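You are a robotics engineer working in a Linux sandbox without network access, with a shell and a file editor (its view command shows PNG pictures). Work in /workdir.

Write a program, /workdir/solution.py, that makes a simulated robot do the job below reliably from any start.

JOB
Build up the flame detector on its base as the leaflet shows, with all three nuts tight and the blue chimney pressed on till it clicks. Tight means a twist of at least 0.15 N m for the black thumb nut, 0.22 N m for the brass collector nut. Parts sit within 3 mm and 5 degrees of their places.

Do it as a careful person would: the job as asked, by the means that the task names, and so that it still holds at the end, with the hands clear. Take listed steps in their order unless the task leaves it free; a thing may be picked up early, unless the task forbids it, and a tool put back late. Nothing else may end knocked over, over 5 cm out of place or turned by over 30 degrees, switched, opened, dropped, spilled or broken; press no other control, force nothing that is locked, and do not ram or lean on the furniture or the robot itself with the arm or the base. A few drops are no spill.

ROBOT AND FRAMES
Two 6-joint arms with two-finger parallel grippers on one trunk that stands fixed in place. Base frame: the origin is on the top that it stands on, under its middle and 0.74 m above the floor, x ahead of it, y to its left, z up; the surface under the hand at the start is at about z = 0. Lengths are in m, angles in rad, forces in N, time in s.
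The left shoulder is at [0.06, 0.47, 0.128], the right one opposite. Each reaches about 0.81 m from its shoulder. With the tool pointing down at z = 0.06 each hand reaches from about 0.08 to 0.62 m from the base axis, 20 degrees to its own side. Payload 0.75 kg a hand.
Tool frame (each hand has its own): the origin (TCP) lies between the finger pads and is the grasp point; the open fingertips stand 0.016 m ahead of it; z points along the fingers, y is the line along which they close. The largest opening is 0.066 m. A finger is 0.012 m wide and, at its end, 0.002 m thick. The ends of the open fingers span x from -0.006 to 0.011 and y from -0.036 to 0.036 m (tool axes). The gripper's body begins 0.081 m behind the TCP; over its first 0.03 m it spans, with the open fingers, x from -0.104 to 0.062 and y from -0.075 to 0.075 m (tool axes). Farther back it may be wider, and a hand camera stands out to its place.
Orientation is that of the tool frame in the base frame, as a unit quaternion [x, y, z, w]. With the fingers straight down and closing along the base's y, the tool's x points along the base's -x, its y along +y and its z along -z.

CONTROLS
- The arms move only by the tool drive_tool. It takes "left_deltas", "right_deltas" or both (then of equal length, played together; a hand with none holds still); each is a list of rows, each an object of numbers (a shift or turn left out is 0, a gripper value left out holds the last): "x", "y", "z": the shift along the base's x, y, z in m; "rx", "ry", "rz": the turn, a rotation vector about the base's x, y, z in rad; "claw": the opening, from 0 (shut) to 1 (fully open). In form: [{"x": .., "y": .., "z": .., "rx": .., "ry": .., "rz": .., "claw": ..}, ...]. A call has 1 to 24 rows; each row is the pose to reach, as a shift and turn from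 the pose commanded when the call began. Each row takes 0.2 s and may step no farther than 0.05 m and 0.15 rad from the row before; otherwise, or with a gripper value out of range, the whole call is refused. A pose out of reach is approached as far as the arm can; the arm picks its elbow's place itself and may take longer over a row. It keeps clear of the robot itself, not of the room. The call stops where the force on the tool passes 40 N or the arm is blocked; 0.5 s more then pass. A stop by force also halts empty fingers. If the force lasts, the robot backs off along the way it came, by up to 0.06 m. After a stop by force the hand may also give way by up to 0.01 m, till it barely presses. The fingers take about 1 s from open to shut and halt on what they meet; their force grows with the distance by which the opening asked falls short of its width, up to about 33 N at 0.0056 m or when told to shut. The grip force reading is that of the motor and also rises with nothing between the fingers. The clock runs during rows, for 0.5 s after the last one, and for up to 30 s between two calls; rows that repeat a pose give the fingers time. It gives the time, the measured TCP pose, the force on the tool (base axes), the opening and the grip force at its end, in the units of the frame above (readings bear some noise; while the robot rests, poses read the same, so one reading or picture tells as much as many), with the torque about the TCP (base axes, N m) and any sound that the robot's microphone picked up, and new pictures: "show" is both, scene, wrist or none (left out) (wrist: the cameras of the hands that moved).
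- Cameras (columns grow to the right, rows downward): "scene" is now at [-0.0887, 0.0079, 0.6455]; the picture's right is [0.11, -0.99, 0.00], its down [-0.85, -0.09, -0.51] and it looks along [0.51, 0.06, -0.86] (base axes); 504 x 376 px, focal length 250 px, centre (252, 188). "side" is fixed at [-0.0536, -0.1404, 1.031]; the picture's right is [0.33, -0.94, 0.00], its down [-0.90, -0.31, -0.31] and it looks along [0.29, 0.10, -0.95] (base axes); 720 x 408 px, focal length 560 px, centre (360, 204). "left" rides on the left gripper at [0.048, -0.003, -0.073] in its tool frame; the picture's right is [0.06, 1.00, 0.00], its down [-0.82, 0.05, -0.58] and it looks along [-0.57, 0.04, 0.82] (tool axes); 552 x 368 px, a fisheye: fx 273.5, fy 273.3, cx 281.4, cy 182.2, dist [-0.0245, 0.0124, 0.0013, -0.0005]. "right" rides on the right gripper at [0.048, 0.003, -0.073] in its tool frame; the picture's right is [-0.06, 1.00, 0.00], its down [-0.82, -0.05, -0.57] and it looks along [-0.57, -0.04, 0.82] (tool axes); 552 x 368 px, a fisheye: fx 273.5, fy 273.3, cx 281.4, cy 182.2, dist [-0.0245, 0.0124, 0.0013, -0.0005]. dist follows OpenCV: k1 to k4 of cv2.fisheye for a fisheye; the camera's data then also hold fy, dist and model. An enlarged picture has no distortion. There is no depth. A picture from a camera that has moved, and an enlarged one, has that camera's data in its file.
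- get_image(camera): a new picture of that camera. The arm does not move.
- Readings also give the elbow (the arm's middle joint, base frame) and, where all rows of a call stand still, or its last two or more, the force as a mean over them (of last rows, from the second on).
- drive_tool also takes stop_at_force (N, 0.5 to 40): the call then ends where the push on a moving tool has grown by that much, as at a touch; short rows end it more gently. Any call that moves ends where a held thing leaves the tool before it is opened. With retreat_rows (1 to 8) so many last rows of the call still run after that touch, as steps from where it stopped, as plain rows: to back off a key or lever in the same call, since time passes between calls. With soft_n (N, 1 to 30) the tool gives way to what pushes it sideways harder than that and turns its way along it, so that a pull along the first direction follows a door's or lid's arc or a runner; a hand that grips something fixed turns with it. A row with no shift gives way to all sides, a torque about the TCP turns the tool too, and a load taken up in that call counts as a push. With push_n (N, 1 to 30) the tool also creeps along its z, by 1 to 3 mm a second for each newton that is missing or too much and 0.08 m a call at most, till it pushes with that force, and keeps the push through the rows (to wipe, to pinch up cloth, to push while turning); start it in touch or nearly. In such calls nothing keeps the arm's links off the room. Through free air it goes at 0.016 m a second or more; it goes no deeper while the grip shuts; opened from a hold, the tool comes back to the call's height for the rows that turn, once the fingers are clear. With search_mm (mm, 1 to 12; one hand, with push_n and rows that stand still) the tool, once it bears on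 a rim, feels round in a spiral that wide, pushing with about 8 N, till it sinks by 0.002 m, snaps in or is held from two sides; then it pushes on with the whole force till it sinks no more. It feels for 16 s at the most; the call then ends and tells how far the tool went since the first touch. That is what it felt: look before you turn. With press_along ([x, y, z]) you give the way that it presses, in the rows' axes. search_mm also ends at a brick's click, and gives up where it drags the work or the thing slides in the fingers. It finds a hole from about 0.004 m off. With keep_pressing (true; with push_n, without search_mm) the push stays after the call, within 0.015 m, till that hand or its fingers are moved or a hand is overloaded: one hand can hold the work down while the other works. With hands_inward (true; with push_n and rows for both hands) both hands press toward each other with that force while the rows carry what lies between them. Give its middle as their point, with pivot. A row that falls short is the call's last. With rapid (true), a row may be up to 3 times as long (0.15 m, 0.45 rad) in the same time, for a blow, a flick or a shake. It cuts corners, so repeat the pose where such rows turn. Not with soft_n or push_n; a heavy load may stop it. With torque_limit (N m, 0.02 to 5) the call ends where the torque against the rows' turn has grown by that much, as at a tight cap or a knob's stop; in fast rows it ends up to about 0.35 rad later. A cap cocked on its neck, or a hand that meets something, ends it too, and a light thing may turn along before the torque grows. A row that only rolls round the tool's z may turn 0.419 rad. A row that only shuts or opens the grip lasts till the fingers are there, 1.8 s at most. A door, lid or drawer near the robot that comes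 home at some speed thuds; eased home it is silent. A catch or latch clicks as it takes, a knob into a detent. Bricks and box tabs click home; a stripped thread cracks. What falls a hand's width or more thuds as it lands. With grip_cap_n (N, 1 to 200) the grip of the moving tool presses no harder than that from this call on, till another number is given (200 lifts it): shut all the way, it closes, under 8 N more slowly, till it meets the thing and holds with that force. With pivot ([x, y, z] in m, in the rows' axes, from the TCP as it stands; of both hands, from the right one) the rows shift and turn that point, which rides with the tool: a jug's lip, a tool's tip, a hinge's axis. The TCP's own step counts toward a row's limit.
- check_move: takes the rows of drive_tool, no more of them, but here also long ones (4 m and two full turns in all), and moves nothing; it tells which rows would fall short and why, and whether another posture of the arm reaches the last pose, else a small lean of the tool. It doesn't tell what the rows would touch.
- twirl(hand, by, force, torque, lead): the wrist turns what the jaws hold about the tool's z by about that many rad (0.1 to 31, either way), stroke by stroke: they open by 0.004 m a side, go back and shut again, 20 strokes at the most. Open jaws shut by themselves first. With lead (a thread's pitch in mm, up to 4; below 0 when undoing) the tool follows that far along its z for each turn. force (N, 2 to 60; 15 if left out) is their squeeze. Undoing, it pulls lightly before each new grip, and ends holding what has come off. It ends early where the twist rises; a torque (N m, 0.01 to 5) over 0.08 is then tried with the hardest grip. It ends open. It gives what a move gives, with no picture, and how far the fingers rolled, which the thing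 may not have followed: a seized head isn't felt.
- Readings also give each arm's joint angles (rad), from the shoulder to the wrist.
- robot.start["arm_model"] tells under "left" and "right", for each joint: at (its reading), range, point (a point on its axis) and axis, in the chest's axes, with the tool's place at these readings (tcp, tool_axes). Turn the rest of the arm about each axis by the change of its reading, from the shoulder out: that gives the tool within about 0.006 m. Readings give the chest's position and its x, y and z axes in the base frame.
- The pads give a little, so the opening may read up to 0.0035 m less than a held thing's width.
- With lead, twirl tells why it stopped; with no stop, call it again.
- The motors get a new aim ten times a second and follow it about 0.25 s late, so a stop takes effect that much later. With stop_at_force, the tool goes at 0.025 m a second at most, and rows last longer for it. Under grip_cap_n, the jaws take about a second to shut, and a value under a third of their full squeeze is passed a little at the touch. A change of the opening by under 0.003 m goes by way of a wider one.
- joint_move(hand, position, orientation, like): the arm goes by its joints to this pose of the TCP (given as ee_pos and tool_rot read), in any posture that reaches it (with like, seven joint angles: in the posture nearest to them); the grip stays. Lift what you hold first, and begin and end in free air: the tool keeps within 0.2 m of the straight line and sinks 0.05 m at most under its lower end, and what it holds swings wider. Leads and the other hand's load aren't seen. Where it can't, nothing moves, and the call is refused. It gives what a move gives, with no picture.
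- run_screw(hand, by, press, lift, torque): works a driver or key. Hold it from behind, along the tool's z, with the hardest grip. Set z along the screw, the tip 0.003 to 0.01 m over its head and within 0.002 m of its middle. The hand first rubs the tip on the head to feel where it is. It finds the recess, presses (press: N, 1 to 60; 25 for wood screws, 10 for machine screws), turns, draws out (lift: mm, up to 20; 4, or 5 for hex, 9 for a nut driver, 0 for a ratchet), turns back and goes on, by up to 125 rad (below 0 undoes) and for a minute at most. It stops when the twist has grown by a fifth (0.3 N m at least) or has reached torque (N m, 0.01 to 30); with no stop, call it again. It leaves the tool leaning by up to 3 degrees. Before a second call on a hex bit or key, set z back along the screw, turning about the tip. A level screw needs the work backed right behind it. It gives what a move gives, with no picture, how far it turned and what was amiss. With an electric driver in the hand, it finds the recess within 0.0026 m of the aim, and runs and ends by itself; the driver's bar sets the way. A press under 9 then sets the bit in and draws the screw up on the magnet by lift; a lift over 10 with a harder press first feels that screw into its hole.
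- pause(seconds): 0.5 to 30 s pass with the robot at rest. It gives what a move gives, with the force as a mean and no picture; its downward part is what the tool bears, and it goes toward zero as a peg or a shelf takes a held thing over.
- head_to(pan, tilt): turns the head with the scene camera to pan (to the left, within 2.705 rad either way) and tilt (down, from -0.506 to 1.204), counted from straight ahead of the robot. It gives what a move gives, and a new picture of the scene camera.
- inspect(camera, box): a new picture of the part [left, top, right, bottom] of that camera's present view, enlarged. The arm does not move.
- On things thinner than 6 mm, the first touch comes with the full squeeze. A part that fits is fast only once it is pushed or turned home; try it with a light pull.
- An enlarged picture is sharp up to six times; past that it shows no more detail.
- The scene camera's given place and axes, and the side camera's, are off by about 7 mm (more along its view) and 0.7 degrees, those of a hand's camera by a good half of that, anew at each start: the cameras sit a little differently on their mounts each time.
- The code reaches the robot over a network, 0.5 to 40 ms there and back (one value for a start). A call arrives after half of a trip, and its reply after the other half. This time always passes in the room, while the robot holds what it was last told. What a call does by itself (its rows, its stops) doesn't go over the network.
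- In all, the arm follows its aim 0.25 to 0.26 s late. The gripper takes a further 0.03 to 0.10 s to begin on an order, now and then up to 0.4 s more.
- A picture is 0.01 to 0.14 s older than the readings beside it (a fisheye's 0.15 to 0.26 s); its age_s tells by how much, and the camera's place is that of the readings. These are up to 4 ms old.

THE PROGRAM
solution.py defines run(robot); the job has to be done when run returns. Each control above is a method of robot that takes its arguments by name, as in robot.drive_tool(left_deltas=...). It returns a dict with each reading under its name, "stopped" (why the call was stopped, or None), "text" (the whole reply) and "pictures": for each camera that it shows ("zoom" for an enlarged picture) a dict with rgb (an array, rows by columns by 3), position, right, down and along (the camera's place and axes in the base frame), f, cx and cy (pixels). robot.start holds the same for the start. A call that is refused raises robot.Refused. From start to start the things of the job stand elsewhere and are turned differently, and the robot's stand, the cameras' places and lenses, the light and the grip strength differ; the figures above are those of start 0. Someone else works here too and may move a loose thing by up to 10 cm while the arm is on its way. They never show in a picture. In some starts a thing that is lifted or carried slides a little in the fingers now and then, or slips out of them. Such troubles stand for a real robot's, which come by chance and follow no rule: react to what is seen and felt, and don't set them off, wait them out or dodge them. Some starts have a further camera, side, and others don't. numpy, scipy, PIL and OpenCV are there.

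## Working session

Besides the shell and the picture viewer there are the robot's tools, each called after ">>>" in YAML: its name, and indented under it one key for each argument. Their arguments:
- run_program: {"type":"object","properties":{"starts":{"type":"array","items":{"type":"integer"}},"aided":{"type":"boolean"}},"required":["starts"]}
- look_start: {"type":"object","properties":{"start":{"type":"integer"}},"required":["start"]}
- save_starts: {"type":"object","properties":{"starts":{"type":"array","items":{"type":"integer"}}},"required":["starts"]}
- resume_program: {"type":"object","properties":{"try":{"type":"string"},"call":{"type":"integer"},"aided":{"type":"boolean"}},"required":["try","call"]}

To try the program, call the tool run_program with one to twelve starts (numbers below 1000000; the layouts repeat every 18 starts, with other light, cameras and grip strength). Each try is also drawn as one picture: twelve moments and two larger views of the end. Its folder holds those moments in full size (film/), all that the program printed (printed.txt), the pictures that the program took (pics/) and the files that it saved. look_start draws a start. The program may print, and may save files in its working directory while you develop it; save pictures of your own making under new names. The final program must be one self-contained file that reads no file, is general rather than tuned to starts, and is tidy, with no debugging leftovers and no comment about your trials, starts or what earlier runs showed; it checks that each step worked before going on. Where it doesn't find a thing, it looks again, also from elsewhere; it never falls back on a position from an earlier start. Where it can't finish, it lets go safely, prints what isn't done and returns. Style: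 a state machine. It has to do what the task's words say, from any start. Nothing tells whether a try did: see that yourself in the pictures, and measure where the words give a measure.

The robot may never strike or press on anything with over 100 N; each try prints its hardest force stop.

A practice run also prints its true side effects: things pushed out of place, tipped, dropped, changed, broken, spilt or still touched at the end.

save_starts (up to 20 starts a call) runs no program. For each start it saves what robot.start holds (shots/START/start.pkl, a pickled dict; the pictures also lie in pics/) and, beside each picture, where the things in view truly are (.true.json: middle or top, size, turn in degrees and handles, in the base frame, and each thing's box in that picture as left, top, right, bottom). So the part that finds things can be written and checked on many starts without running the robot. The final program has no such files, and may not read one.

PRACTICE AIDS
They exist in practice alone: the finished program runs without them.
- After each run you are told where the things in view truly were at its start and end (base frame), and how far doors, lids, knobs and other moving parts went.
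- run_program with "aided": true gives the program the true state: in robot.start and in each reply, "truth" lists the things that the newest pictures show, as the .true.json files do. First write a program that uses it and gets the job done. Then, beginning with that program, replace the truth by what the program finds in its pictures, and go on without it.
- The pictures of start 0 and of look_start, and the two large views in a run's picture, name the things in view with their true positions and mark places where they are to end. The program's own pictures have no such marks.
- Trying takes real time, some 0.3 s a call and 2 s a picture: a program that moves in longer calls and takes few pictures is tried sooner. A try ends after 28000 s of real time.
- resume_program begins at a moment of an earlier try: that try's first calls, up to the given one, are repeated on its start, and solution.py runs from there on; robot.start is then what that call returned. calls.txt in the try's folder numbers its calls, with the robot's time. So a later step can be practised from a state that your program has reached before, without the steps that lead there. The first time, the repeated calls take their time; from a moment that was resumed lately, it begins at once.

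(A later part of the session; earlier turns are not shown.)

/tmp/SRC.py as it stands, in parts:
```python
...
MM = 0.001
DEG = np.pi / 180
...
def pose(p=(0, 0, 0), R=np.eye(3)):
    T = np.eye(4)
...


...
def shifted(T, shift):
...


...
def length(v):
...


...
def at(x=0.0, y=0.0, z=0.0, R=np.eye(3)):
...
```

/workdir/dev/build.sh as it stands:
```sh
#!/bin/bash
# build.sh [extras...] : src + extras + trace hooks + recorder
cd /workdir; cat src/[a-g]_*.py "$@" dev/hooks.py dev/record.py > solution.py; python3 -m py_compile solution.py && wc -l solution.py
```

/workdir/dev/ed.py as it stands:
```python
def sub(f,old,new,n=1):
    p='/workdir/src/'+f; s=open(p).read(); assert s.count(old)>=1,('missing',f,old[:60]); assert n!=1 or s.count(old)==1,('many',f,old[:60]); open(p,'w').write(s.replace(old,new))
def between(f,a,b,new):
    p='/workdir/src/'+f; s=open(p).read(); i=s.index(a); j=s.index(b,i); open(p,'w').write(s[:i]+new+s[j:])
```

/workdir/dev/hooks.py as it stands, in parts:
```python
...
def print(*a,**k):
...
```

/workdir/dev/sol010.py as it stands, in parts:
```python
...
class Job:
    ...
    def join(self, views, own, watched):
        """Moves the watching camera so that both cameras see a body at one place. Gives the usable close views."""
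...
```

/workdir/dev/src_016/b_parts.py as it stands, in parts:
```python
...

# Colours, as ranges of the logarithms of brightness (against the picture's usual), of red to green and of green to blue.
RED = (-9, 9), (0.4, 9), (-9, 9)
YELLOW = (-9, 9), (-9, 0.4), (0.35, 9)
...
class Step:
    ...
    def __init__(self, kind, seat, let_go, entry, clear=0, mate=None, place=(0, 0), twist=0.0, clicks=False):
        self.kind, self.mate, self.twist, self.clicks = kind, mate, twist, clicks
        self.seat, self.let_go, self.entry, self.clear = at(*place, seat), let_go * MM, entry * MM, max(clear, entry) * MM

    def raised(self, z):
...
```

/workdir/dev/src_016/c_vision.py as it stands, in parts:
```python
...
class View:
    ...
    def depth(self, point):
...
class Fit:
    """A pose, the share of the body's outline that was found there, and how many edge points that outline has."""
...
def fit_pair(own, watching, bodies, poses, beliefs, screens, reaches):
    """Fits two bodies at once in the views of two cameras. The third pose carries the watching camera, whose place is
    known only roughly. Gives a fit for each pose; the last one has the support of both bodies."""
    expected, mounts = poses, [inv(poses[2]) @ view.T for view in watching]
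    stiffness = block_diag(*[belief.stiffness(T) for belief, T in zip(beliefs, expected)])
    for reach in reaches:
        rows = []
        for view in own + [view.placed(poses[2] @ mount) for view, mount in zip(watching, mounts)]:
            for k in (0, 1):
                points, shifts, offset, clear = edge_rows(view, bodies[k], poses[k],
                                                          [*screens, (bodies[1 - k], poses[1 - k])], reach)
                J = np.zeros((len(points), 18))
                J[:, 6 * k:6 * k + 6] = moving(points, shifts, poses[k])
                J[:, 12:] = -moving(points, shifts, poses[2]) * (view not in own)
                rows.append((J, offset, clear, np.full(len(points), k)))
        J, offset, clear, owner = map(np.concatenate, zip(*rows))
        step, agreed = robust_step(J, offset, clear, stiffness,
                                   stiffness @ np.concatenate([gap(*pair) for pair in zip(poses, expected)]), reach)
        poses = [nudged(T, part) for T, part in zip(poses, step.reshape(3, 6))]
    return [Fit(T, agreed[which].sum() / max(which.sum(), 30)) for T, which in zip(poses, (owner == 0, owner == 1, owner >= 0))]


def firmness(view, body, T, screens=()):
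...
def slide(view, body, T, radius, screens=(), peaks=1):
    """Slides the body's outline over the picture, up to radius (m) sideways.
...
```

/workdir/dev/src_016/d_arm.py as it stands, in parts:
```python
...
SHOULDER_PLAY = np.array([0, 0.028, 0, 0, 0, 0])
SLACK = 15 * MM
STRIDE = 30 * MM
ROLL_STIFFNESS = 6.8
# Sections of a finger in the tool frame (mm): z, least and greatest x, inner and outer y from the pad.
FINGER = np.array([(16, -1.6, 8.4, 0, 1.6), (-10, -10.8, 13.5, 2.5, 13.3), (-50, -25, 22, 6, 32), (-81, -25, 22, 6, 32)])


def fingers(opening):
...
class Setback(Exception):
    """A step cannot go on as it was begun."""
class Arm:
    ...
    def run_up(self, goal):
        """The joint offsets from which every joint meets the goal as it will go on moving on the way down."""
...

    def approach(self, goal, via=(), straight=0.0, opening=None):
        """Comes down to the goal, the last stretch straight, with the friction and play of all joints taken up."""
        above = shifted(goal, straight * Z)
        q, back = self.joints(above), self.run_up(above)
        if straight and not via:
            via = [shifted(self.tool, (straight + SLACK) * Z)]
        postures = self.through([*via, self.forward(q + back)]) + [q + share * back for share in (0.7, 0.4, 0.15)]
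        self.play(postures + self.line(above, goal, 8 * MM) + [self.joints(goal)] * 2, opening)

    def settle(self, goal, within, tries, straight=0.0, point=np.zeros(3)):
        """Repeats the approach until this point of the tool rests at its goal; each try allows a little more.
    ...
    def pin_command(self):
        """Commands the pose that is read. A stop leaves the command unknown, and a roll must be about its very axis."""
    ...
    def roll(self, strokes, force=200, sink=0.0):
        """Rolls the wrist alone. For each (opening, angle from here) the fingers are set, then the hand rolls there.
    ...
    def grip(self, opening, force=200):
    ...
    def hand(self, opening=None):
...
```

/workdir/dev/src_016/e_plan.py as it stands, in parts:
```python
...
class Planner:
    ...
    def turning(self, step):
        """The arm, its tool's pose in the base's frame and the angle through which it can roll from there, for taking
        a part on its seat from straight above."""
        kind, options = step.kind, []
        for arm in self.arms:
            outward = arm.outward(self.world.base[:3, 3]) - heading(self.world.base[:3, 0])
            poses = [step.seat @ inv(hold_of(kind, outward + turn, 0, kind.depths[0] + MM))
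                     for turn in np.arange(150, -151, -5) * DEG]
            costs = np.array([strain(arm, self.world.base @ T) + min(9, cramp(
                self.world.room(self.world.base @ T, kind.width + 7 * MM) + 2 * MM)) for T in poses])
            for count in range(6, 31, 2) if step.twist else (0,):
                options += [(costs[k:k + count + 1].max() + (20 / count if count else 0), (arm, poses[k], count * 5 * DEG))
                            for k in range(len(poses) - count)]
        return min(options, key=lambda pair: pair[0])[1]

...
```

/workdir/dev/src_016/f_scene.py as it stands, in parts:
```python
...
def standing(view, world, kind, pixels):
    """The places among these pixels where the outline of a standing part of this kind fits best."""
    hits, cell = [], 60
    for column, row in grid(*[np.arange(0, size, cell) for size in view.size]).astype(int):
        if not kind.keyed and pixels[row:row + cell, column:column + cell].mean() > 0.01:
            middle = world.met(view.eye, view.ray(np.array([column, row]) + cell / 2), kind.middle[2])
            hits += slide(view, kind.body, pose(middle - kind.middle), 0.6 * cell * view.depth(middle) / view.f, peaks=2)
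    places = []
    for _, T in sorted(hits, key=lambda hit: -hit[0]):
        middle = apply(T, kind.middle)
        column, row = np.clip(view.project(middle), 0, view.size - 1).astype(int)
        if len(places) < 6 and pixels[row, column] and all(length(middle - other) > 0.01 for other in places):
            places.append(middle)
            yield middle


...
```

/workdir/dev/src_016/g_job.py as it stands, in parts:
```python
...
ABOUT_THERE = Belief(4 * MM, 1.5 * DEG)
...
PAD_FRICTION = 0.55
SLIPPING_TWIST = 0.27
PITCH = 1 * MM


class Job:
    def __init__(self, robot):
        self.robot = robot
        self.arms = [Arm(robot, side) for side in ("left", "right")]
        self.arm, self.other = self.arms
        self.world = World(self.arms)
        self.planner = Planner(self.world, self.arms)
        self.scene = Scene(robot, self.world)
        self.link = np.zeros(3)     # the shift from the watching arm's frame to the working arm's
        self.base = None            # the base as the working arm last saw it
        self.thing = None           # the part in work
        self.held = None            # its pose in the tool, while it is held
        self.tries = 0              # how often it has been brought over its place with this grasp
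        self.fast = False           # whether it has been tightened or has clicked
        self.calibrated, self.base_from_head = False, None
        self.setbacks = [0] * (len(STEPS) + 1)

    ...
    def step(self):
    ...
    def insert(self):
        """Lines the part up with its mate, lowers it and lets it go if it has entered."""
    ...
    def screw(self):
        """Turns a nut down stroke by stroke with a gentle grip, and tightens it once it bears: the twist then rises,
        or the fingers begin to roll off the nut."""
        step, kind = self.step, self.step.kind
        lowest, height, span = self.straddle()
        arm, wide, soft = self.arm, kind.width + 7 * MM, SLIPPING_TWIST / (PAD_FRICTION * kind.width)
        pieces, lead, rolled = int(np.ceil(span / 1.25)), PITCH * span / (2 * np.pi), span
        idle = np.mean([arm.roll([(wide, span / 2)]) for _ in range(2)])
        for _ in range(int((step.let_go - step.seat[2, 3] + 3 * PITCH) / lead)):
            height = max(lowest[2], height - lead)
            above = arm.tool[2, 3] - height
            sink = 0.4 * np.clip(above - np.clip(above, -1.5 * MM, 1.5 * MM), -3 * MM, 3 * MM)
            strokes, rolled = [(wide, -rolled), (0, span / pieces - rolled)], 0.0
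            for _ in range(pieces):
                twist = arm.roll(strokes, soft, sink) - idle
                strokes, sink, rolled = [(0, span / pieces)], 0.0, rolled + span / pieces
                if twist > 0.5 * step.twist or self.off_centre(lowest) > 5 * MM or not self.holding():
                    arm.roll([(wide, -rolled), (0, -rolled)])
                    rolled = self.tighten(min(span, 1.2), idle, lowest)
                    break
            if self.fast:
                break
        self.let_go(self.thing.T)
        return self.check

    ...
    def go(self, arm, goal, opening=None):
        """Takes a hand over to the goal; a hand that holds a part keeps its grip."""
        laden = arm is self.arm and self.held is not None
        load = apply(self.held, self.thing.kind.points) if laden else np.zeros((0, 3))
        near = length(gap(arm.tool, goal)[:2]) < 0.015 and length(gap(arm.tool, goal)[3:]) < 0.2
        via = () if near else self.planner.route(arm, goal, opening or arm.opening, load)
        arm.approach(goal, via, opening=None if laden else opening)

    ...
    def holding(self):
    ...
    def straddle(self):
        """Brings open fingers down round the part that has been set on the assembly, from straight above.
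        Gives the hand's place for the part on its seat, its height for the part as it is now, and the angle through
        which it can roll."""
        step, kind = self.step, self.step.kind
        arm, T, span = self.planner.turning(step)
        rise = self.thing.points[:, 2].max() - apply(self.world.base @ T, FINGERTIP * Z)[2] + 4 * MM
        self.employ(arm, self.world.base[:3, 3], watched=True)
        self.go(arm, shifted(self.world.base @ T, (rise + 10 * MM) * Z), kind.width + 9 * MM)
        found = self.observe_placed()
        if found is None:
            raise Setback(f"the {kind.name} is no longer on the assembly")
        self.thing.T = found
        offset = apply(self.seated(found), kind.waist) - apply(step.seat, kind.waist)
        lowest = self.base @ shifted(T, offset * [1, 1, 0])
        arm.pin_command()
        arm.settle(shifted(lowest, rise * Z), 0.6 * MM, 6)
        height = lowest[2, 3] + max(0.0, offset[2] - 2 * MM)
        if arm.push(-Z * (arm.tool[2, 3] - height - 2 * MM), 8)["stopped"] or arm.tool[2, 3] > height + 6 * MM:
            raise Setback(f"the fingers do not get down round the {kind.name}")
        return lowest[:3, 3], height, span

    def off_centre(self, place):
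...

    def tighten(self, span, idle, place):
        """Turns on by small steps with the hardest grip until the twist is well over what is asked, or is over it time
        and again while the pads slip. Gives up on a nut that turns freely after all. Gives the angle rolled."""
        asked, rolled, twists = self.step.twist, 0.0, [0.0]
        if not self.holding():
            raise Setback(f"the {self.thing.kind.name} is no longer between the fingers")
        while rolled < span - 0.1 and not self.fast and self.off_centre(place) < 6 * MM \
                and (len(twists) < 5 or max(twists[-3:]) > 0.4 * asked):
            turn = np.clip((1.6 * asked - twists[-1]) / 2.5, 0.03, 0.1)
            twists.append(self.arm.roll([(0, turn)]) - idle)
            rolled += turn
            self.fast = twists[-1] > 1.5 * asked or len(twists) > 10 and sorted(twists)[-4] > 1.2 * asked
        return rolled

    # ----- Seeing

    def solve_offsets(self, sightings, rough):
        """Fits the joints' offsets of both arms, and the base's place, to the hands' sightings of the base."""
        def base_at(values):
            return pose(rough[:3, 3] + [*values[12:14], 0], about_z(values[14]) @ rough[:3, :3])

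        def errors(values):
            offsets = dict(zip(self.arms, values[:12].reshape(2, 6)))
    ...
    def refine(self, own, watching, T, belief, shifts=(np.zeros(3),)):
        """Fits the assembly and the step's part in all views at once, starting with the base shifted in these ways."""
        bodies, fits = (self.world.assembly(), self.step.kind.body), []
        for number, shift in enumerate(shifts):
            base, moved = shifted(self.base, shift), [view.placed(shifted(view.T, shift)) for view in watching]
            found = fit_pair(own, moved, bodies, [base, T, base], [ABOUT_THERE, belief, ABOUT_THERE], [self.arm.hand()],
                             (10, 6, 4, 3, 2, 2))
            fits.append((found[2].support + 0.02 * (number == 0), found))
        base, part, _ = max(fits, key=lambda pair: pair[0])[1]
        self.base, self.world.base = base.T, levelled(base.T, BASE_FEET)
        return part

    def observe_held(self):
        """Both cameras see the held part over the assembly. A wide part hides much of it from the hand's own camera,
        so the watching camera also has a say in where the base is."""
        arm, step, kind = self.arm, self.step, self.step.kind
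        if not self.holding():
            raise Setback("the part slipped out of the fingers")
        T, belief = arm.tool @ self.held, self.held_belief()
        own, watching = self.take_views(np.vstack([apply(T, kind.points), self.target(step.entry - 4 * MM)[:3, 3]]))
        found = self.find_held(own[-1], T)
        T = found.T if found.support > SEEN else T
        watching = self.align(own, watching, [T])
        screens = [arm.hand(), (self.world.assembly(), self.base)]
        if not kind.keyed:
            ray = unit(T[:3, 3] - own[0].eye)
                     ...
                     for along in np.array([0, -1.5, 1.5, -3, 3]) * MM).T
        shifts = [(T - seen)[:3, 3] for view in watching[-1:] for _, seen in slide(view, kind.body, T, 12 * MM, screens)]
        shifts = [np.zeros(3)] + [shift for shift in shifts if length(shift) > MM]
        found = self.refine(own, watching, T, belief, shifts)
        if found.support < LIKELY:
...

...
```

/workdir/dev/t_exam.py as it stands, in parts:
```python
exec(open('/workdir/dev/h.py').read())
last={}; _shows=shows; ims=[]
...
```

View /workdir/runs/016_start24/film.png

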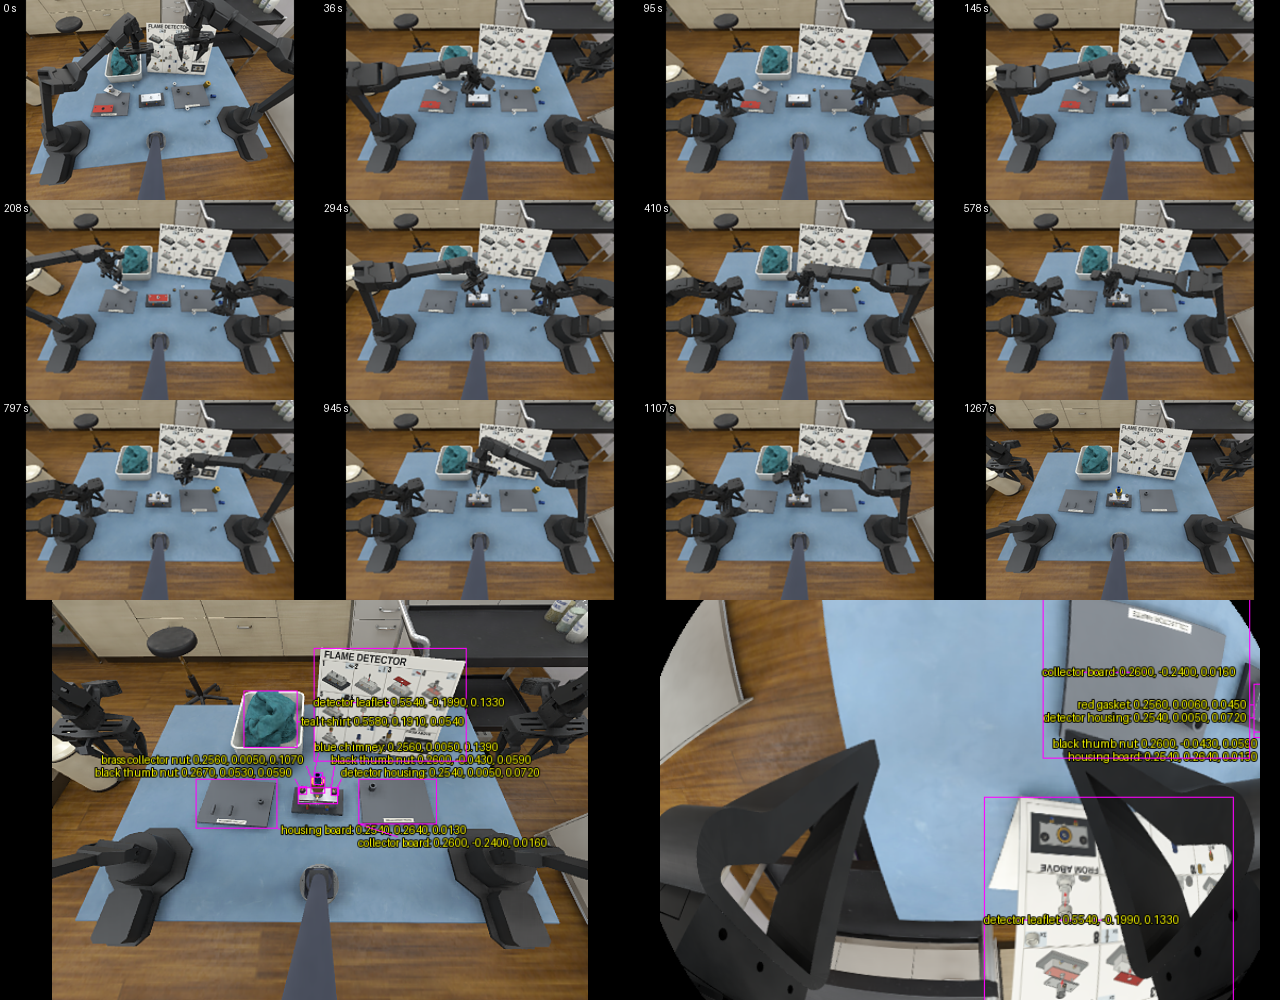

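```bash
cd /workdir && cat > /tmp/e1.py <<'EOF'
import sys; sys.path.insert(0,'/workdir/dev')
from ed import *
sub('d_arm.py','''SLACK = 15 * MM
''','''SHOULDER_LAG = 0.034
SLACK = 15 * MM
''')
sub('d_arm.py','''    def approach(self, goal, via=(), straight=0.0, opening=None):''','''    def droop(self, goal):
        """How far below the goal the hand may come to rest: the shoulder lags where it has to lift on the way down."""
        return SHOULDER_LAG * length((goal[:3, 3] - self.shoulder)[:2]) * (self.run_up(goal)[1] > 0)

    def approach(self, goal, via=(), straight=0.0, opening=None):''')
sub('g_job.py','''        """Takes a hand over to the goal; a hand that holds a part keeps its grip."""
        laden = arm is self.arm and self.held is not None
''','''        """Takes a hand over to the goal, or a little above it; a hand that holds a part keeps its grip."""
        goal, laden = shifted(goal, arm.droop(goal) * Z), arm is self.arm and self.held is not None
''')
sub('g_job.py','''        arm.pin_command()
        arm.settle(shifted(lowest, rise * Z), 0.6 * MM, 6)
''','''        arm.pin_command()
        self.go(arm, shifted(lowest, rise * Z))
        arm.settle(shifted(lowest, rise * Z), 0.6 * MM, 6)
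''')
between('g_job.py','    def tighten(self','    # ----- Seeing','''    def tighten(self, span, idle, place):
        """Turns on by small steps with the hardest grip until the twist is over what is asked time and again, by more
        than its noise can explain. Gives up on a nut that turns freely after all. Gives the angle rolled."""
        asked, rolled, twists = self.step.twist, 0.0, [0.0]
        if not self.holding():
            raise Setback(f"the {self.thing.kind.name} is no longer between the fingers")
        while rolled < span - 0.1 and not self.fast and self.off_centre(place) < 6 * MM \\
                and (len(twists) < 5 or max(twists[-3:]) > 0.4 * asked):
            turn = np.clip((asked + 0.1 - twists[-1]) / 2.5, 0.025, 0.1)
            twists.append(self.arm.roll([(0, turn)]) - idle)
            rolled += turn
            self.surplus += max(0.0, twists[-1] - asked)
            self.fast = self.surplus > SURE_SURPLUS
        return rolled

''')
sub('g_job.py','''SLIPPING_TWIST = 0.27
''','''SLIPPING_TWIST = 0.27
SURE_SURPLUS = 0.24
''')
sub('g_job.py','''        self.fast = False           # whether it has been tightened or has clicked
''','''        self.surplus = 0.0          # the sum of the twists felt on it beyond what is asked
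        self.fast = False           # whether it has been tightened or has clicked
''')
sub('g_job.py','''        idle = np.mean([arm.roll([(wide, span / 2)]) for _ in range(2)])
''','''        idle, self.surplus = np.mean([arm.roll([(wide, span / 2)]) for _ in range(2)]), 0.0
''')
EOF
python3 /tmp/e1.py && awk 'length>120{print FILENAME": "FNR": "length}' src/*.py
```

```text
src/b_parts.py: 29: 121
src/b_parts.py: 128: 122
src/c_vision.py: 225: 128
src/d_arm.py: 20: 121
src/e_plan.py: 316: 123
src/f_scene.py: 106: 121
src/g_job.py: 580: 121
src/g_job.py: 597: 121
```

```bash
cd /workdir && cat > /tmp/e2.py <<'EOF'
import sys; sys.path.insert(0,'/workdir/dev')
from ed import *
sub('b_parts.py','''# Colours, as ranges of the logarithms of brightness (against the picture's usual), of red to green and of green to blue.
''','''# Colours, as ranges of three logarithms: brightness against the picture's usual, red to green, and green to blue.
''')
sub('b_parts.py','''        self.seat, self.let_go, self.entry, self.clear = at(*place, seat), let_go * MM, entry * MM, max(clear, entry) * MM
''','''        self.seat, self.let_go = at(*place, seat), let_go * MM
        self.entry, self.clear = entry * MM, max(clear, entry) * MM
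''')
sub('c_vision.py','''    return [Fit(T, agreed[which].sum() / max(which.sum(), 30)) for T, which in zip(poses, (owner == 0, owner == 1, owner >= 0))]
''','''    return [Fit(T, agreed[which].sum() / max(which.sum(), 30))
            for T, which in zip(poses, (owner == 0, owner == 1, owner >= 0))]
''')
sub('d_arm.py','''FINGER = np.array([(16, -1.6, 8.4, 0, 1.6), (-10, -10.8, 13.5, 2.5, 13.3), (-50, -25, 22, 6, 32), (-81, -25, 22, 6, 32)])
''','''FINGER = np.array([(16, -1.6, 8.4, 0, 1.6), (-10, -10.8, 13.5, 2.5, 13.3),
                   (-50, -25, 22, 6, 32), (-81, -25, 22, 6, 32)])
''')
sub('e_plan.py','''                options += [(costs[k:k + count + 1].max() + (20 / count if count else 0), (arm, poses[k], count * 5 * DEG))
                            for k in range(len(poses) - count)]
''','''                brevity = 20 / count if count else 0
                options += [(costs[k:k + count + 1].max() + brevity, (arm, poses[k], count * 5 * DEG))
                            for k in range(len(poses) - count)]
''')
sub('f_scene.py','''            hits += slide(view, kind.body, pose(middle - kind.middle), 0.6 * cell * view.depth(middle) / view.f, peaks=2)
''','''            radius = 0.6 * cell * view.depth(middle) / view.f
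            hits += slide(view, kind.body, pose(middle - kind.middle), radius, peaks=2)
''')
sub('g_job.py','''            found = fit_pair(own, moved, bodies, [base, T, base], [ABOUT_THERE, belief, ABOUT_THERE], [self.arm.hand()],
                             (10, 6, 4, 3, 2, 2))
''','''            found = fit_pair(own, moved, bodies, [base, T, base], [ABOUT_THERE, belief, ABOUT_THERE],
                             [self.arm.hand()], (10, 6, 4, 3, 2, 2))
''')
sub('g_job.py','''        shifts = [(T - seen)[:3, 3] for view in watching[-1:] for _, seen in slide(view, kind.body, T, 12 * MM, screens)]
''','''        shifts = [(T - U)[:3, 3] for view in watching[-1:] for _, U in slide(view, kind.body, T, 12 * MM, screens)]
''')
EOF
python3 /tmp/e2.py && awk 'length>120{print FILENAME": "FNR": "length}' src/*.py
cat > dev/unused.py <<'EOF'
"""names defined in src that are used nowhere else; names used but not defined"""
import ast,glob,re,builtins,collections
src=''.join(open(f).read() for f in sorted(glob.glob('/workdir/src/[a-g]_*.py')))
tree=ast.parse(src); loads=collections.Counter(); defs=set()
for n in ast.walk(tree):
    if isinstance(n,ast.Name): (loads.update([n.id]) if isinstance(n.ctx,ast.Load) else defs.add(n.id))
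    elif isinstance(n,ast.Attribute): (loads.update([n.attr]) if isinstance(n.ctx,ast.Load) else defs.add(n.attr))
    elif isinstance(n,(ast.FunctionDef,ast.ClassDef)): defs.add(n.name)
    elif isinstance(n,ast.alias): defs.add((n.asname or n.name).split('.')[0])
    elif isinstance(n,ast.arg): defs.add(n.arg)
    elif isinstance(n,ast.ExceptHandler) and n.name: defs.add(n.name)
print('unused',[d for d in defs if not loads[d] and d not in('_','run','__init__')])
print('undefined',{n.id for n in ast.walk(tree) if isinstance(n,ast.Name) and n.id not in defs and not hasattr(builtins,n.id)})
for f in ast.walk(tree):
    if isinstance(f,ast.FunctionDef):
        L={n.id for n in ast.walk(f) if isinstance(n,ast.Name) and isinstance(n.ctx,ast.Load)}
        S={n.id for n in ast.walk(f) if isinstance(n,ast.Name) and isinstance(n.ctx,ast.Store)}|{a.arg for a in f.args.args}
        if S-L-{'_','self'}: print(f.name,f.lineno,S-L-{'_','self'})
EOF
python3 dev/unused.py; cat dev/record.py
```

```text
src/g_job.py: 597: 121
unused []
undefined set()
nearly_from_the_top 1175 {'arm'}
edges 250 {'eye'}
edges 300 {'eye', 'spacing'}


# ---- dev only: log all calls ----
import pickle as _pickle, time as _time
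_LIMIT=6000
class _Late(Exception): pass
class _Recorder:
    def __init__(s,robot):
        s.t0=_time.time(); s._r=robot; s.start=robot.start; s.Refused=robot.Refused; s.log=[]; s._rec('start',{},robot.start)
    def _rec(s,name,kw,r):
        d={k:v for k,v in r.items() if k!='pictures'}
        d['pictures']={c:{a:b for a,b in p.items() if a!='rgb'} for c,p in r.get('pictures',{}).items()}
        s.log.append((name,kw,d))
    def __getattr__(s,name):
        def call(**kw):
            try: r=getattr(s._r,name)(**kw)
            except s.Refused as e:
                s.log.append((name,kw,{'refused':str(e),'pictures':{}})); print('  #%d REFUSED'%(len(s.log)-1),name,e); raise
            s._rec(name,kw,r)
            if _time.time()-s.t0>_LIMIT: raise _Late()
            if r.get('stopped') and 'stop_at_force' not in kw: _say('STOPPED',name,r['stopped'])
            return r
        return call
_run=run
def run(robot):
    rec=_Recorder(robot); t0=_time.time()
    try: _run(rec)
    except _Late: print('DEV TIME LIMIT')
    finally:
        _pickle.dump(rec.log,open('log.pkl','wb')); _pickle.dump(_states,open('states.pkl','wb')); print('calls',len(rec.log),'wall',round(_time.time()-t0),'cpu',round(_time.process_time()))
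```

```bash
cd /workdir && sed -n 590,600p src/g_job.py
```

```text
        ends = [self.world.base @ step.raised(z) for z in (step.seat[2, 3], min(step.entry, step.let_go + 6 * MM))]
        own, watching = self.take_views(np.vstack([apply(T, kind.points) for T in ends]))
        watching = self.align(own, watching, ends)
        close, screens = own[-1:] + watching[-1:], [self.arm.hand(), (self.world.assembly(), self.base)]
        belief = Belief(np.array([1.5, 1.5, 2]) * MM, np.array([3, 3, 5]) * DEG, point=kind.middle)
        guesses = [self.target(z) for z in np.arange(step.seat[2, 3], step.entry + 2 * MM, 3 * MM)]
        guesses = guesses if kind.keyed else [U for T in guesses for U in kind.spins(T)]
        hits = [(score + sum(more for view in watching[-1:] for more, _ in slide(view, kind.body, U, MM, screens)), U, T)
                for T in guesses for score, U in slide(own[-1], kind.body, T, 2.5 * MM, screens)]
        hits.sort(key=lambda hit: -hit[0])
        found = best([Fit(guesses[0])] + [fit(close, kind.body, start, belief, screens, (16, 10, 6, 4, 3, 2), T)
```

```bash
cd /workdir && cat > /tmp/e3.py <<'EOF'
import sys; sys.path.insert(0,'/workdir/dev')
from ed import *
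sub('g_job.py','''        hits = [(score + sum(more for view in watching[-1:] for more, _ in slide(view, kind.body, U, MM, screens)), U, T)
                for T in guesses for score, U in slide(own[-1], kind.body, T, 2.5 * MM, screens)]
''','''        hits = [(score + sum(hit[0] for view in watching[-1:] for hit in slide(view, kind.body, U, MM, screens)), U, T)
                for T in guesses for score, U in slide(own[-1], kind.body, T, 2.5 * MM, screens)]
''')
EOF
python3 /tmp/e3.py && awk 'length>120{print FILENAME": "FNR": "length}' src/*.py; dev/build.sh; df -h /workdir | tail -1; du -sh runs
```

```text
2367 solution.py
/dev/vda        252G  5.1G   77G   7% /
3.4G	runs
```

>>> run_program:
  starts: [36,37,38,39,40,41,46,47,48]
  aided: true

```text
start 36: the program ran to its end; ended at 1363 s after 628 calls; force stops 0; side effects: none; picture: runs/017_start36/film.png
truly, at the start (base frame, m): flame jet middle [0.338, -0.033, 0.02], turned -18.0 degrees; red gasket middle [0.223, 0.352, 0.019], turned -89.0 degrees; detector housing middle [0.336, 0.236, 0.036], turned -108.0 degrees; white insulator middle [0.348, -0.128, 0.011], turned 129.0 degrees; collector tube middle [0.149, 0.057, 0.033], turned -52.0 degrees; white insulator middle [0.063, -0.245, 0.006], turned 155.0 degrees; black thumb nut middle [0.327, -0.329, 0.007], turned 52.0 degrees; black thumb nut middle [0.155, -0.337, 0.007], turned -126.0 degrees; brass collector nut middle [0.254, -0.299, 0.027], turned -146.0 degrees; blue chimney middle [0.38, -0.065, 0.014], turned -178.0 degrees; detector base middle [0.255, 0.06, 0.03], turned -90.0 degrees; collector board middle [0.26, -0.19, 0.016], turned -90.0 degrees; detector leaflet middle [0.537, -0.122, 0.133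], turned -92.0 degrees; teal t-shirt middle [0.558, 0.241, 0.054]; white laundry tub middle [0.56, 0.23, 0.038], turned -90.0 degrees; housing board middle [0.259, 0.315, 0.013], turned -89.0 degrees
truly, at the end (base frame, m): flame jet middle [0.254, 0.061, 0.052], turned -33.0 degrees; red gasket middle [0.254, 0.061, 0.045], turned -91.0 degrees; detector housing middle [0.252, 0.061, 0.072], turned -91.0 degrees; white insulator middle [0.254, 0.061, 0.114], turned 136.0 degrees; collector tube middle [0.254, 0.061, 0.1], turned -52.0 degrees; white insulator middle [0.254, 0.061, 0.1], turned 61.0 degrees; black thumb nut middle [0.261, 0.013, 0.059], turned -33.0 degrees; black thumb nut middle [0.263, 0.109, 0.059], turned 113.0 degrees; brass collector nut middle [0.254, 0.061, 0.107], turned -57.0 degrees; blue chimney middle [0.254, 0.061, 0.138], turned -61.0 degrees; housing board middle [0.259, 0.315, 0.013], turned -89.0 degrees; collector board middle [0.26, -0.19, 0.016], turned -90.0 degrees; teal t-shirt middle [0.558, 0.241, 0.054]; white laundry tub middle [0.56, 0.23, 0.038], turned -90.0 degrees; detector base middle [0.254, 0.061, 0.03], turned -91.0 degrees
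Step 10: the blue chimney is not where it was seen.
The flame detector is built up.
calls 629 wall 2801 cpu 292

start 37: the program ran to its end; ended at 1324 s after 592 calls; force stops 0; side effects: none; picture: runs/017_start37/film.png
truly, at the start (base frame, m): flame jet middle [0.128, -0.146, 0.02], turned 19.0 degrees; red gasket middle [0.219, 0.25, 0.019], turned -90.0 degrees; detector housing middle [0.355, 0.296, 0.033], turned -78.0 degrees; white insulator middle [0.371, -0.218, 0.006], turned -19.0 degrees; collector tube middle [0.174, 0.004, 0.033], turned 105.0 degrees; white insulator middle [0.297, -0.422, 0.006], turned 141.0 degrees; black thumb nut middle [0.236, -0.155, 0.007], turned -107.0 degrees; black thumb nut middle [0.185, -0.328, 0.017], turned -7.0 degrees; brass collector nut middle [0.37, -0.096, 0.017], turned 29.0 degrees; blue chimney middle [0.183, -0.266, 0.024], turned -142.0 degrees; housing board middle [0.255, 0.212, 0.013], turned -90.0 degrees; detector base middle [0.255, -0.04, 0.03], turned -90.0 degrees; teal t-shirt middle [0.558, 0.141, 0.054]; collector board middle [0.26, -0.29, 0.016], turned -90.0 degrees; white laundry tub middle [0.56, 0.13, 0.038], turned -90.0 degrees; detector leaflet middle [0.571, -0.238, 0.133], turned -99.0 degrees
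truly, at the end (base frame, m): flame jet middle [0.253, -0.044, 0.052], turned 24.0 degrees; red gasket middle [0.253, -0.044, 0.045], turned -92.0 degrees; detector housing middle [0.252, -0.044, 0.072], turned -92.0 degrees; white insulator middle [0.254, -0.044, 0.1], turned 58.0 degrees; collector tube middle [0.254, -0.043, 0.1], turned 117.0 degrees; white insulator middle [0.254, -0.043, 0.114], turned 126.0 degrees; black thumb nut middle [0.263, 0.004, 0.059], turned 19.0 degrees; black thumb nut middle [0.259, -0.092, 0.059], turned -24.0 degrees; brass collector nut middle [0.254, -0.044, 0.107], turned -16.0 degrees; blue chimney middle [0.254, -0.044, 0.138], turned -159.0 degrees; collector board middle [0.26, -0.29, 0.016], turned -90.0 degrees; housing board middle [0.255, 0.212, 0.013], turned -90.0 degrees; detector leaflet middle [0.571, -0.238, 0.133], turned -99.0 degrees
The flame detector is built up.
calls 593 wall 2757 cpu 309

start 38: the program ran to its end; ended at 1416 s after 672 calls; force stops 0; side effects: none; picture: runs/017_start38/film.png
truly, at the start (base frame, m): flame jet middle [0.336, 0.107, 0.02], turned -70.0 degrees; red gasket middle [0.221, 0.35, 0.019], turned -82.0 degrees; detector housing middle [0.353, 0.442, 0.03], turned 103.0 degrees; white insulator middle [0.07, -0.218, 0.006], turned 37.0 degrees; collector tube middle [0.129, -0.039, 0.033], turned 30.0 degrees; white insulator middle [0.141, -0.337, 0.006], turned 73.0 degrees; black thumb nut middle [0.388, 0.004, 0.007], turned 172.0 degrees; black thumb nut middle [0.169, -0.055, 0.007], turned 176.0 degrees; brass collector nut middle [0.135, -0.183, 0.017], turned -74.0 degrees; blue chimney middle [0.352, -0.202, 0.014], turned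 96.0 degrees; detector base middle [0.255, 0.06, 0.03], turned -90.0 degrees; detector leaflet middle [0.546, -0.16, 0.133], turned -83.0 degrees; collector board middle [0.26, -0.19, 0.016], turned -90.0 degrees; housing board middle [0.262, 0.318, 0.013], turned -82.0 degrees; teal t-shirt middle [0.558, 0.241, 0.054]; white laundry tub middle [0.56, 0.23, 0.038], turned -90.0 degrees
truly, at the end (base frame, m): flame jet middle [0.254, 0.06, 0.052], turned -91.0 degrees; red gasket middle [0.254, 0.06, 0.045], turned -90.0 degrees; detector housing middle [0.252, 0.061, 0.072], turned -91.0 degrees; white insulator middle [0.254, 0.06, 0.1], turned -157.0 degrees; collector tube middle [0.254, 0.06, 0.1], turned 45.0 degrees; white insulator middle [0.254, 0.06, 0.114], turned -62.0 degrees; black thumb nut middle [0.263, 0.108, 0.059], turned 86.0 degrees; black thumb nut middle [0.262, 0.012, 0.059], turned 109.0 degrees; brass collector nut middle [0.254, 0.061, 0.107], turned -118.0 degrees; blue chimney middle [0.254, 0.06, 0.138], turned 164.0 degrees; housing board middle [0.262, 0.318, 0.013], turned -82.0 degrees; collector board middle [0.259, -0.19, 0.016], turned -90.0 degrees; teal t-shirt middle [0.558, 0.241, 0.054]; detector leaflet middle [0.546, -0.16, 0.133], turned -83.0 degrees; white laundry tub middle [0.56, 0.23, 0.038], turned -90.0 degrees; detector base middle [0.254, 0.06, 0.03], turned -91.0 degrees
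The flame detector is built up.
calls 673 wall 2942 cpu 297

start 39: the program ran to its end; ended at 1178 s after 562 calls; force stops 0; side effects: none; picture: runs/017_start39/film.png
truly, at the start (base frame, m): flame jet middle [0.32, 0.282, 0.02], turned -34.0 degrees; red gasket middle [0.174, 0.313, 0.019], turned -90.0 degrees; detector housing middle [0.1, 0.109, 0.026], turned 99.0 degrees; white insulator middle [0.01, -0.218, 0.006], turned 75.0 degrees; collector tube middle [0.319, -0.142, 0.033], turned 85.0 degrees; white insulator middle [0.323, -0.313, 0.006], turned 161.0 degrees; black thumb nut middle [0.251, -0.231, 0.017], turned 49.0 degrees; black thumb nut middle [0.275, -0.361, 0.007], turned -82.0 degrees; brass collector nut middle [0.16, -0.265, 0.027], turned -33.0 degrees; blue chimney middle [0.171, -0.378, 0.014], turned 84.0 degrees; detector leaflet middle [0.463, -0.191, 0.133], turned -87.0 degrees; detector base middle [0.205, 0.01, 0.03], turned -90.0 degrees; teal t-shirt middle [0.508, 0.191, 0.054]; white laundry tub middle [0.51, 0.18, 0.038], turned -90.0 degrees; collector board middle [0.21, -0.24, 0.016], turned -90.0 degrees; housing board middle [0.21, 0.275, 0.013], turned -90.0 degrees
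truly, at the end (base frame, m): flame jet middle [0.205, 0.01, 0.052], turned 75.0 degrees; red gasket middle [0.205, 0.01, 0.045], turned -90.0 degrees; detector housing middle [0.203, 0.01, 0.072], turned -91.0 degrees; white insulator middle [0.205, 0.01, 0.1], turned 75.0 degrees; collector tube middle [0.204, 0.01, 0.1], turned 69.0 degrees; white insulator middle [0.204, 0.009, 0.114], turned 70.0 degrees; black thumb nut middle [0.213, -0.038, 0.059], turned 92.0 degrees; black thumb nut middle [0.213, 0.058, 0.059], turned -120.0 degrees; brass collector nut middle [0.205, 0.01, 0.107], turned -92.0 degrees; blue chimney middle [0.205, 0.01, 0.139], turned 38.0 degrees; housing board middle [0.21, 0.275, 0.013], turned -90.0 degrees; collector board middle [0.21, -0.24, 0.016], turned -90.0 degrees; detector leaflet middle [0.463, -0.191, 0.133], turned -87.0 degrees; teal t-shirt middle [0.508, 0.191, 0.054]; white laundry tub middle [0.51, 0.18, 0.038], turned -90.0 degrees
The flame detector is built up.
calls 563 wall 2489 cpu 273

start 40: the program ran to its end; ended at 1424 s after 656 calls; force stops 0; side effects: none; picture: runs/017_start40/film.png
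truly, at the start (base frame, m): flame jet middle [0.37, -0.068, 0.02], turned -60.0 degrees; red gasket middle [0.224, 0.348, 0.019], turned -90.0 degrees; detector housing middle [0.335, 0.273, 0.036], turned 44.0 degrees; white insulator middle [0.27, -0.346, 0.006], turned 155.0 degrees; collector tube middle [0.133, -0.039, 0.033], turned 59.0 degrees; white insulator middle [0.248, -0.153, 0.016], turned -171.0 degrees; black thumb nut middle [0.187, -0.233, 0.017], turned -84.0 degrees; black thumb nut middle [0.35, -0.32, 0.011], turned -157.0 degrees; brass collector nut middle [0.187, -0.139, 0.027], turned 45.0 degrees; blue chimney middle [0.126, -0.189, 0.014], turned -5.0 degrees; detector base middle [0.255, 0.06, 0.03], turned -90.0 degrees; collector board middle [0.26, -0.19, 0.016], turned -90.0 degrees; detector leaflet middle [0.527, -0.178, 0.133], turned -101.0 degrees; housing board middle [0.26, 0.31, 0.013], turned -90.0 degrees; teal t-shirt middle [0.558, 0.241, 0.054]; white laundry tub middle [0.56, 0.23, 0.038], turned -90.0 degrees
truly, at the end (base frame, m): flame jet middle [0.255, 0.061, 0.052], turned -18.0 degrees; red gasket middle [0.256, 0.062, 0.045], turned -92.0 degrees; detector housing middle [0.253, 0.062, 0.072], turned -93.0 degrees; white insulator middle [0.254, 0.062, 0.114], turned -132.0 degrees; collector tube middle [0.254, 0.062, 0.1], turned 70.0 degrees; white insulator middle [0.255, 0.062, 0.1], turned 27.0 degrees; black thumb nut middle [0.261, 0.013, 0.059], turned -124.0 degrees; black thumb nut middle [0.265, 0.109, 0.059], turned 146.0 degrees; brass collector nut middle [0.255, 0.062, 0.107], turned -25.0 degrees; blue chimney middle [0.255, 0.062, 0.138], turned -26.0 degrees; housing board middle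 [0.26, 0.31, 0.013], turned -90.0 degrees; collector board middle [0.26, -0.19, 0.016], turned -90.0 degrees; teal t-shirt middle [0.558, 0.241, 0.054]; detector leaflet middle [0.527, -0.178, 0.133], turned -101.0 degrees; white laundry tub middle [0.56, 0.23, 0.038], turned -90.0 degrees; detector base middle [0.255, 0.061, 0.03], turned -93.0 degrees
Step 5: the fingers missed the black thumb nut.
The flame detector is built up.
calls 657 wall 3049 cpu 348

start 41: the program ran to its end; ended at 1204 s after 571 calls; force stops 0; side effects: none; picture: runs/017_start41/film.png
truly, at the start (base frame, m): flame jet middle [0.169, 0.314, 0.02], turned -72.0 degrees; red gasket middle [0.223, 0.244, 0.019], turned -89.0 degrees; detector housing middle [0.137, 0.095, 0.031], turned -127.0 degrees; white insulator middle [0.369, -0.04, 0.006], turned 173.0 degrees; collector tube middle [0.359, 0.048, 0.033], turned -71.0 degrees; white insulator middle [0.147, -0.153, 0.006], turned 16.0 degrees; black thumb nut middle [0.136, -0.312, 0.007], turned -157.0 degrees; black thumb nut middle [0.376, -0.083, 0.007], turned -111.0 degrees; brass collector nut middle [0.265, -0.2, 0.027], turned 4.0 degrees; blue chimney middle [0.257, -0.261, 0.024], turned 180.0 degrees; detector base middle [0.255, -0.04, 0.03], turned -90.0 degrees; collector board middle [0.26, -0.29, 0.016], turned -90.0 degrees; detector leaflet middle [0.532, -0.248, 0.133], turned -88.0 degrees; housing board middle [0.26, 0.207, 0.013], turned -89.0 degrees; teal t-shirt middle [0.558, 0.141, 0.054]; white laundry tub middle [0.56, 0.13, 0.038], turned -90.0 degrees
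truly, at the end (base frame, m): flame jet middle [0.254, -0.041, 0.052], turned 178.0 degrees; red gasket middle [0.254, -0.041, 0.045], turned -91.0 degrees; detector housing middle [0.252, -0.041, 0.072], turned -91.0 degrees; white insulator middle [0.254, -0.042, 0.114], turned 141.0 degrees; collector tube middle [0.254, -0.041, 0.1], turned -101.0 degrees; white insulator middle [0.254, -0.041, 0.1], turned 29.0 degrees; black thumb nut middle [0.26, -0.089, 0.059], turned -104.0 degrees; black thumb nut middle [0.262, 0.007, 0.059], turned -163.0 degrees; brass collector nut middle [0.254, -0.041, 0.107], turned -89.0 degrees; blue chimney middle [0.254, -0.041, 0.138], turned 179.0 degrees; collector board middle [0.26, -0.29, 0.016], turned -90.0 degrees; housing board middle [0.26, 0.207, 0.013], turned -89.0 degrees; detector leaflet middle [0.532, -0.248, 0.133], turned -88.0 degrees
Step 6: the white insulator is not where it was seen.
The flame detector is built up.
calls 572 wall 2537 cpu 295

start 46: the program ran to its end; ended at 1207 s after 562 calls; force stops 0; side effects: none; picture: runs/017_start46/film.png
truly, at the start (base frame, m): flame jet middle [0.379, -0.069, 0.02], turned -61.0 degrees; red gasket middle [0.231, 0.239, 0.019], turned -89.0 degrees; detector housing middle [0.344, 0.254, 0.036], turned -76.0 degrees; white insulator middle [0.188, -0.396, 0.016], turned -17.0 degrees; collector tube middle [0.237, -0.247, 0.043], turned 99.0 degrees; white insulator middle [0.363, -0.426, 0.006], turned -129.0 degrees; black thumb nut middle [0.323, -0.24, 0.017], turned 1.0 degrees; black thumb nut middle [0.151, 0.035, 0.007], turned -27.0 degrees; brass collector nut middle [0.38, 0.022, 0.017], turned 151.0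 degrees; blue chimney middle [0.163, -0.205, 0.014], turned 79.0 degrees; collector board middle [0.26, -0.29, 0.016], turned -90.0 degrees; detector leaflet middle [0.528, -0.254, 0.133], turned -93.0 degrees; housing board middle [0.267, 0.202, 0.013], turned -89.0 degrees; detector base middle [0.255, -0.04, 0.03], turned -90.0 degrees; teal t-shirt middle [0.558, 0.141, 0.054]; white laundry tub middle [0.56, 0.13, 0.038], turned -90.0 degrees
truly, at the end (base frame, m): flame jet middle [0.254, -0.041, 0.052], turned -91.0 degrees; red gasket middle [0.254, -0.04, 0.045], turned -90.0 degrees; detector housing middle [0.252, -0.041, 0.072], turned -91.0 degrees; white insulator middle [0.254, -0.04, 0.114], turned 12.0 degrees; collector tube middle [0.254, -0.04, 0.1], turned 99.0 degrees; white insulator middle [0.254, -0.04, 0.1], turned -158.0 degrees; black thumb nut middle [0.262, 0.007, 0.059], turned -69.0 degrees; black thumb nut middle [0.261, -0.089, 0.059], turned -112.0 degrees; brass collector nut middle [0.255, -0.041, 0.107], turned 89.0 degrees; blue chimney middle [0.254, -0.04, 0.139], turned 131.0 degrees; collector board middle [0.26, -0.29, 0.016], turned -90.0 degrees; housing board middle [0.267, 0.202, 0.013], turned -89.0 degrees; detector leaflet middle [0.528, -0.254, 0.133], turned -93.0 degrees
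The flame detector is built up.
calls 563 wall 2486 cpu 273

start 47: the program ran to its end; ended at 1308 s after 639 calls; force stops 0; side effects: none; picture: runs/017_start47/film.png
truly, at the start (base frame, m): flame jet middle [0.37, -0.036, 0.02], turned 54.0 degrees; red gasket middle [0.237, 0.353, 0.019], turned -93.0 degrees; detector housing middle [0.123, 0.329, 0.026], turned -92.0 degrees; white insulator middle [0.308, -0.2, 0.016], turned 97.0 degrees; collector tube middle [0.332, 0.066, 0.033], turned -129.0 degrees; white insulator middle [0.114, -0.316, 0.006], turned -164.0 degrees; black thumb nut middle [0.267, -0.348, 0.007], turned 117.0 degrees; black thumb nut middle [0.138, -0.098, 0.007], turned -28.0 degrees; brass collector nut middle [0.226, -0.061, 0.017], turned 44.0 degrees; blue chimney middle [0.265, -0.26, 0.024], turned 18.0 degrees; detector base middle [0.255, 0.06, 0.03], turned -90.0 degrees; collector board middle [0.26, -0.19, 0.016], turned -90.0 degrees; detector leaflet middle [0.522, -0.163, 0.133], turned -100.0 degrees; housing board middle [0.27, 0.313, 0.013], turned -93.0 degrees; teal t-shirt middle [0.558, 0.241, 0.054]; white laundry tub middle [0.56, 0.23, 0.038], turned -90.0 degrees
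truly, at the end (base frame, m): flame jet middle [0.254, 0.061, 0.052], turned 26.0 degrees; red gasket middle [0.254, 0.062, 0.045], turned -90.0 degrees; detector housing middle [0.252, 0.061, 0.072], turned -90.0 degrees; white insulator middle [0.254, 0.061, 0.1], turned -128.0 degrees; collector tube middle [0.254, 0.061, 0.1], turned -129.0 degrees; white insulator middle [0.254, 0.061, 0.114], turned -45.0 degrees; black thumb nut middle [0.262, 0.013, 0.059], turned 61.0 degrees; black thumb nut middle [0.262, 0.109, 0.059], turned 161.0 degrees; brass collector nut middle [0.254, 0.061, 0.107], turned 61.0 degrees; blue chimney middle [0.254, 0.061, 0.138], turned 32.0 degrees; housing board middle [0.27, 0.313, 0.013], turned -93.0 degrees; collector board middle [0.26, -0.19, 0.016], turned -90.0 degrees; teal t-shirt middle [0.558, 0.241, 0.054]; detector leaflet middle [0.522, -0.163, 0.133], turned -100.0 degrees; white laundry tub middle [0.56, 0.23, 0.038], turned -90.0 degrees; detector base middle [0.254, 0.061, 0.03], turned -90.0 degrees
The flame detector is built up.
calls 640 wall 2788 cpu 290

start 48: the program ran to its end; ended at 1509 s after 688 calls; force stops 0; side effects: none; picture: runs/017_start48/film.png
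truly, at the start (base frame, m): flame jet middle [0.292, 0.207, 0.02], turned -129.0 degrees; red gasket middle [0.234, 0.358, 0.019], turned -84.0 degrees; detector housing middle [0.367, 0.445, 0.032], turned 81.0 degrees; white insulator middle [0.04, -0.2, 0.006], turned -15.0 degrees; collector tube middle [0.258, -0.369, 0.033], turned 117.0 degrees; white insulator middle [0.311, -0.337, 0.006], turned -78.0 degrees; black thumb nut middle [0.364, -0.111, 0.007], turned -43.0 degrees; black thumb nut middle [0.137, -0.006, 0.007], turned -169.0 degrees; brass collector nut middle [0.196, -0.364, 0.017], turned -142.0 degrees; blue chimney middle [0.272, -0.109, 0.024], turned -3.0 degrees; detector base middle [0.255, 0.06, 0.03], turned -90.0 degrees; collector board middle [0.26, -0.19, 0.016], turned -90.0 degrees; housing board middle [0.273, 0.324, 0.013], turned -84.0 degrees; teal t-shirt middle [0.558, 0.241, 0.054]; white laundry tub middle [0.56, 0.23, 0.038], turned -90.0 degrees; detector leaflet middle [0.538, -0.153, 0.133], turned -80.0 degrees
truly, at the end (base frame, m): flame jet middle [0.255, 0.061, 0.052], turned 151.0 degrees; red gasket middle [0.254, 0.062, 0.045], turned -89.0 degrees; detector housing middle [0.253, 0.061, 0.072], turned -90.0 degrees; white insulator middle [0.255, 0.061, 0.1], turned -151.0 degrees; collector tube middle [0.255, 0.061, 0.1], turned 153.0 degrees; white insulator middle [0.255, 0.061, 0.114], turned -35.0 degrees; black thumb nut middle [0.262, 0.109, 0.059], turned 22.0 degrees; black thumb nut middle [0.263, 0.013, 0.059], turned 140.0 degrees; brass collector nut middle [0.255, 0.061, 0.107], turned 166.0 degrees; blue chimney middle [0.255, 0.061, 0.138], turned 58.0 degrees; housing board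 middle [0.273, 0.324, 0.013], turned -84.0 degrees; collector board middle [0.26, -0.19, 0.016], turned -90.0 degrees; teal t-shirt middle [0.558, 0.241, 0.054]; white laundry tub middle [0.56, 0.23, 0.038], turned -90.0 degrees; detector base middle [0.255, 0.061, 0.03], turned -90.0 degrees; detector leaflet middle [0.538, -0.153, 0.133], turned -80.0 degrees
Step 9: the right hand does not get to its place.
The flame detector is built up.
calls 689 wall 3167 cpu 341
```

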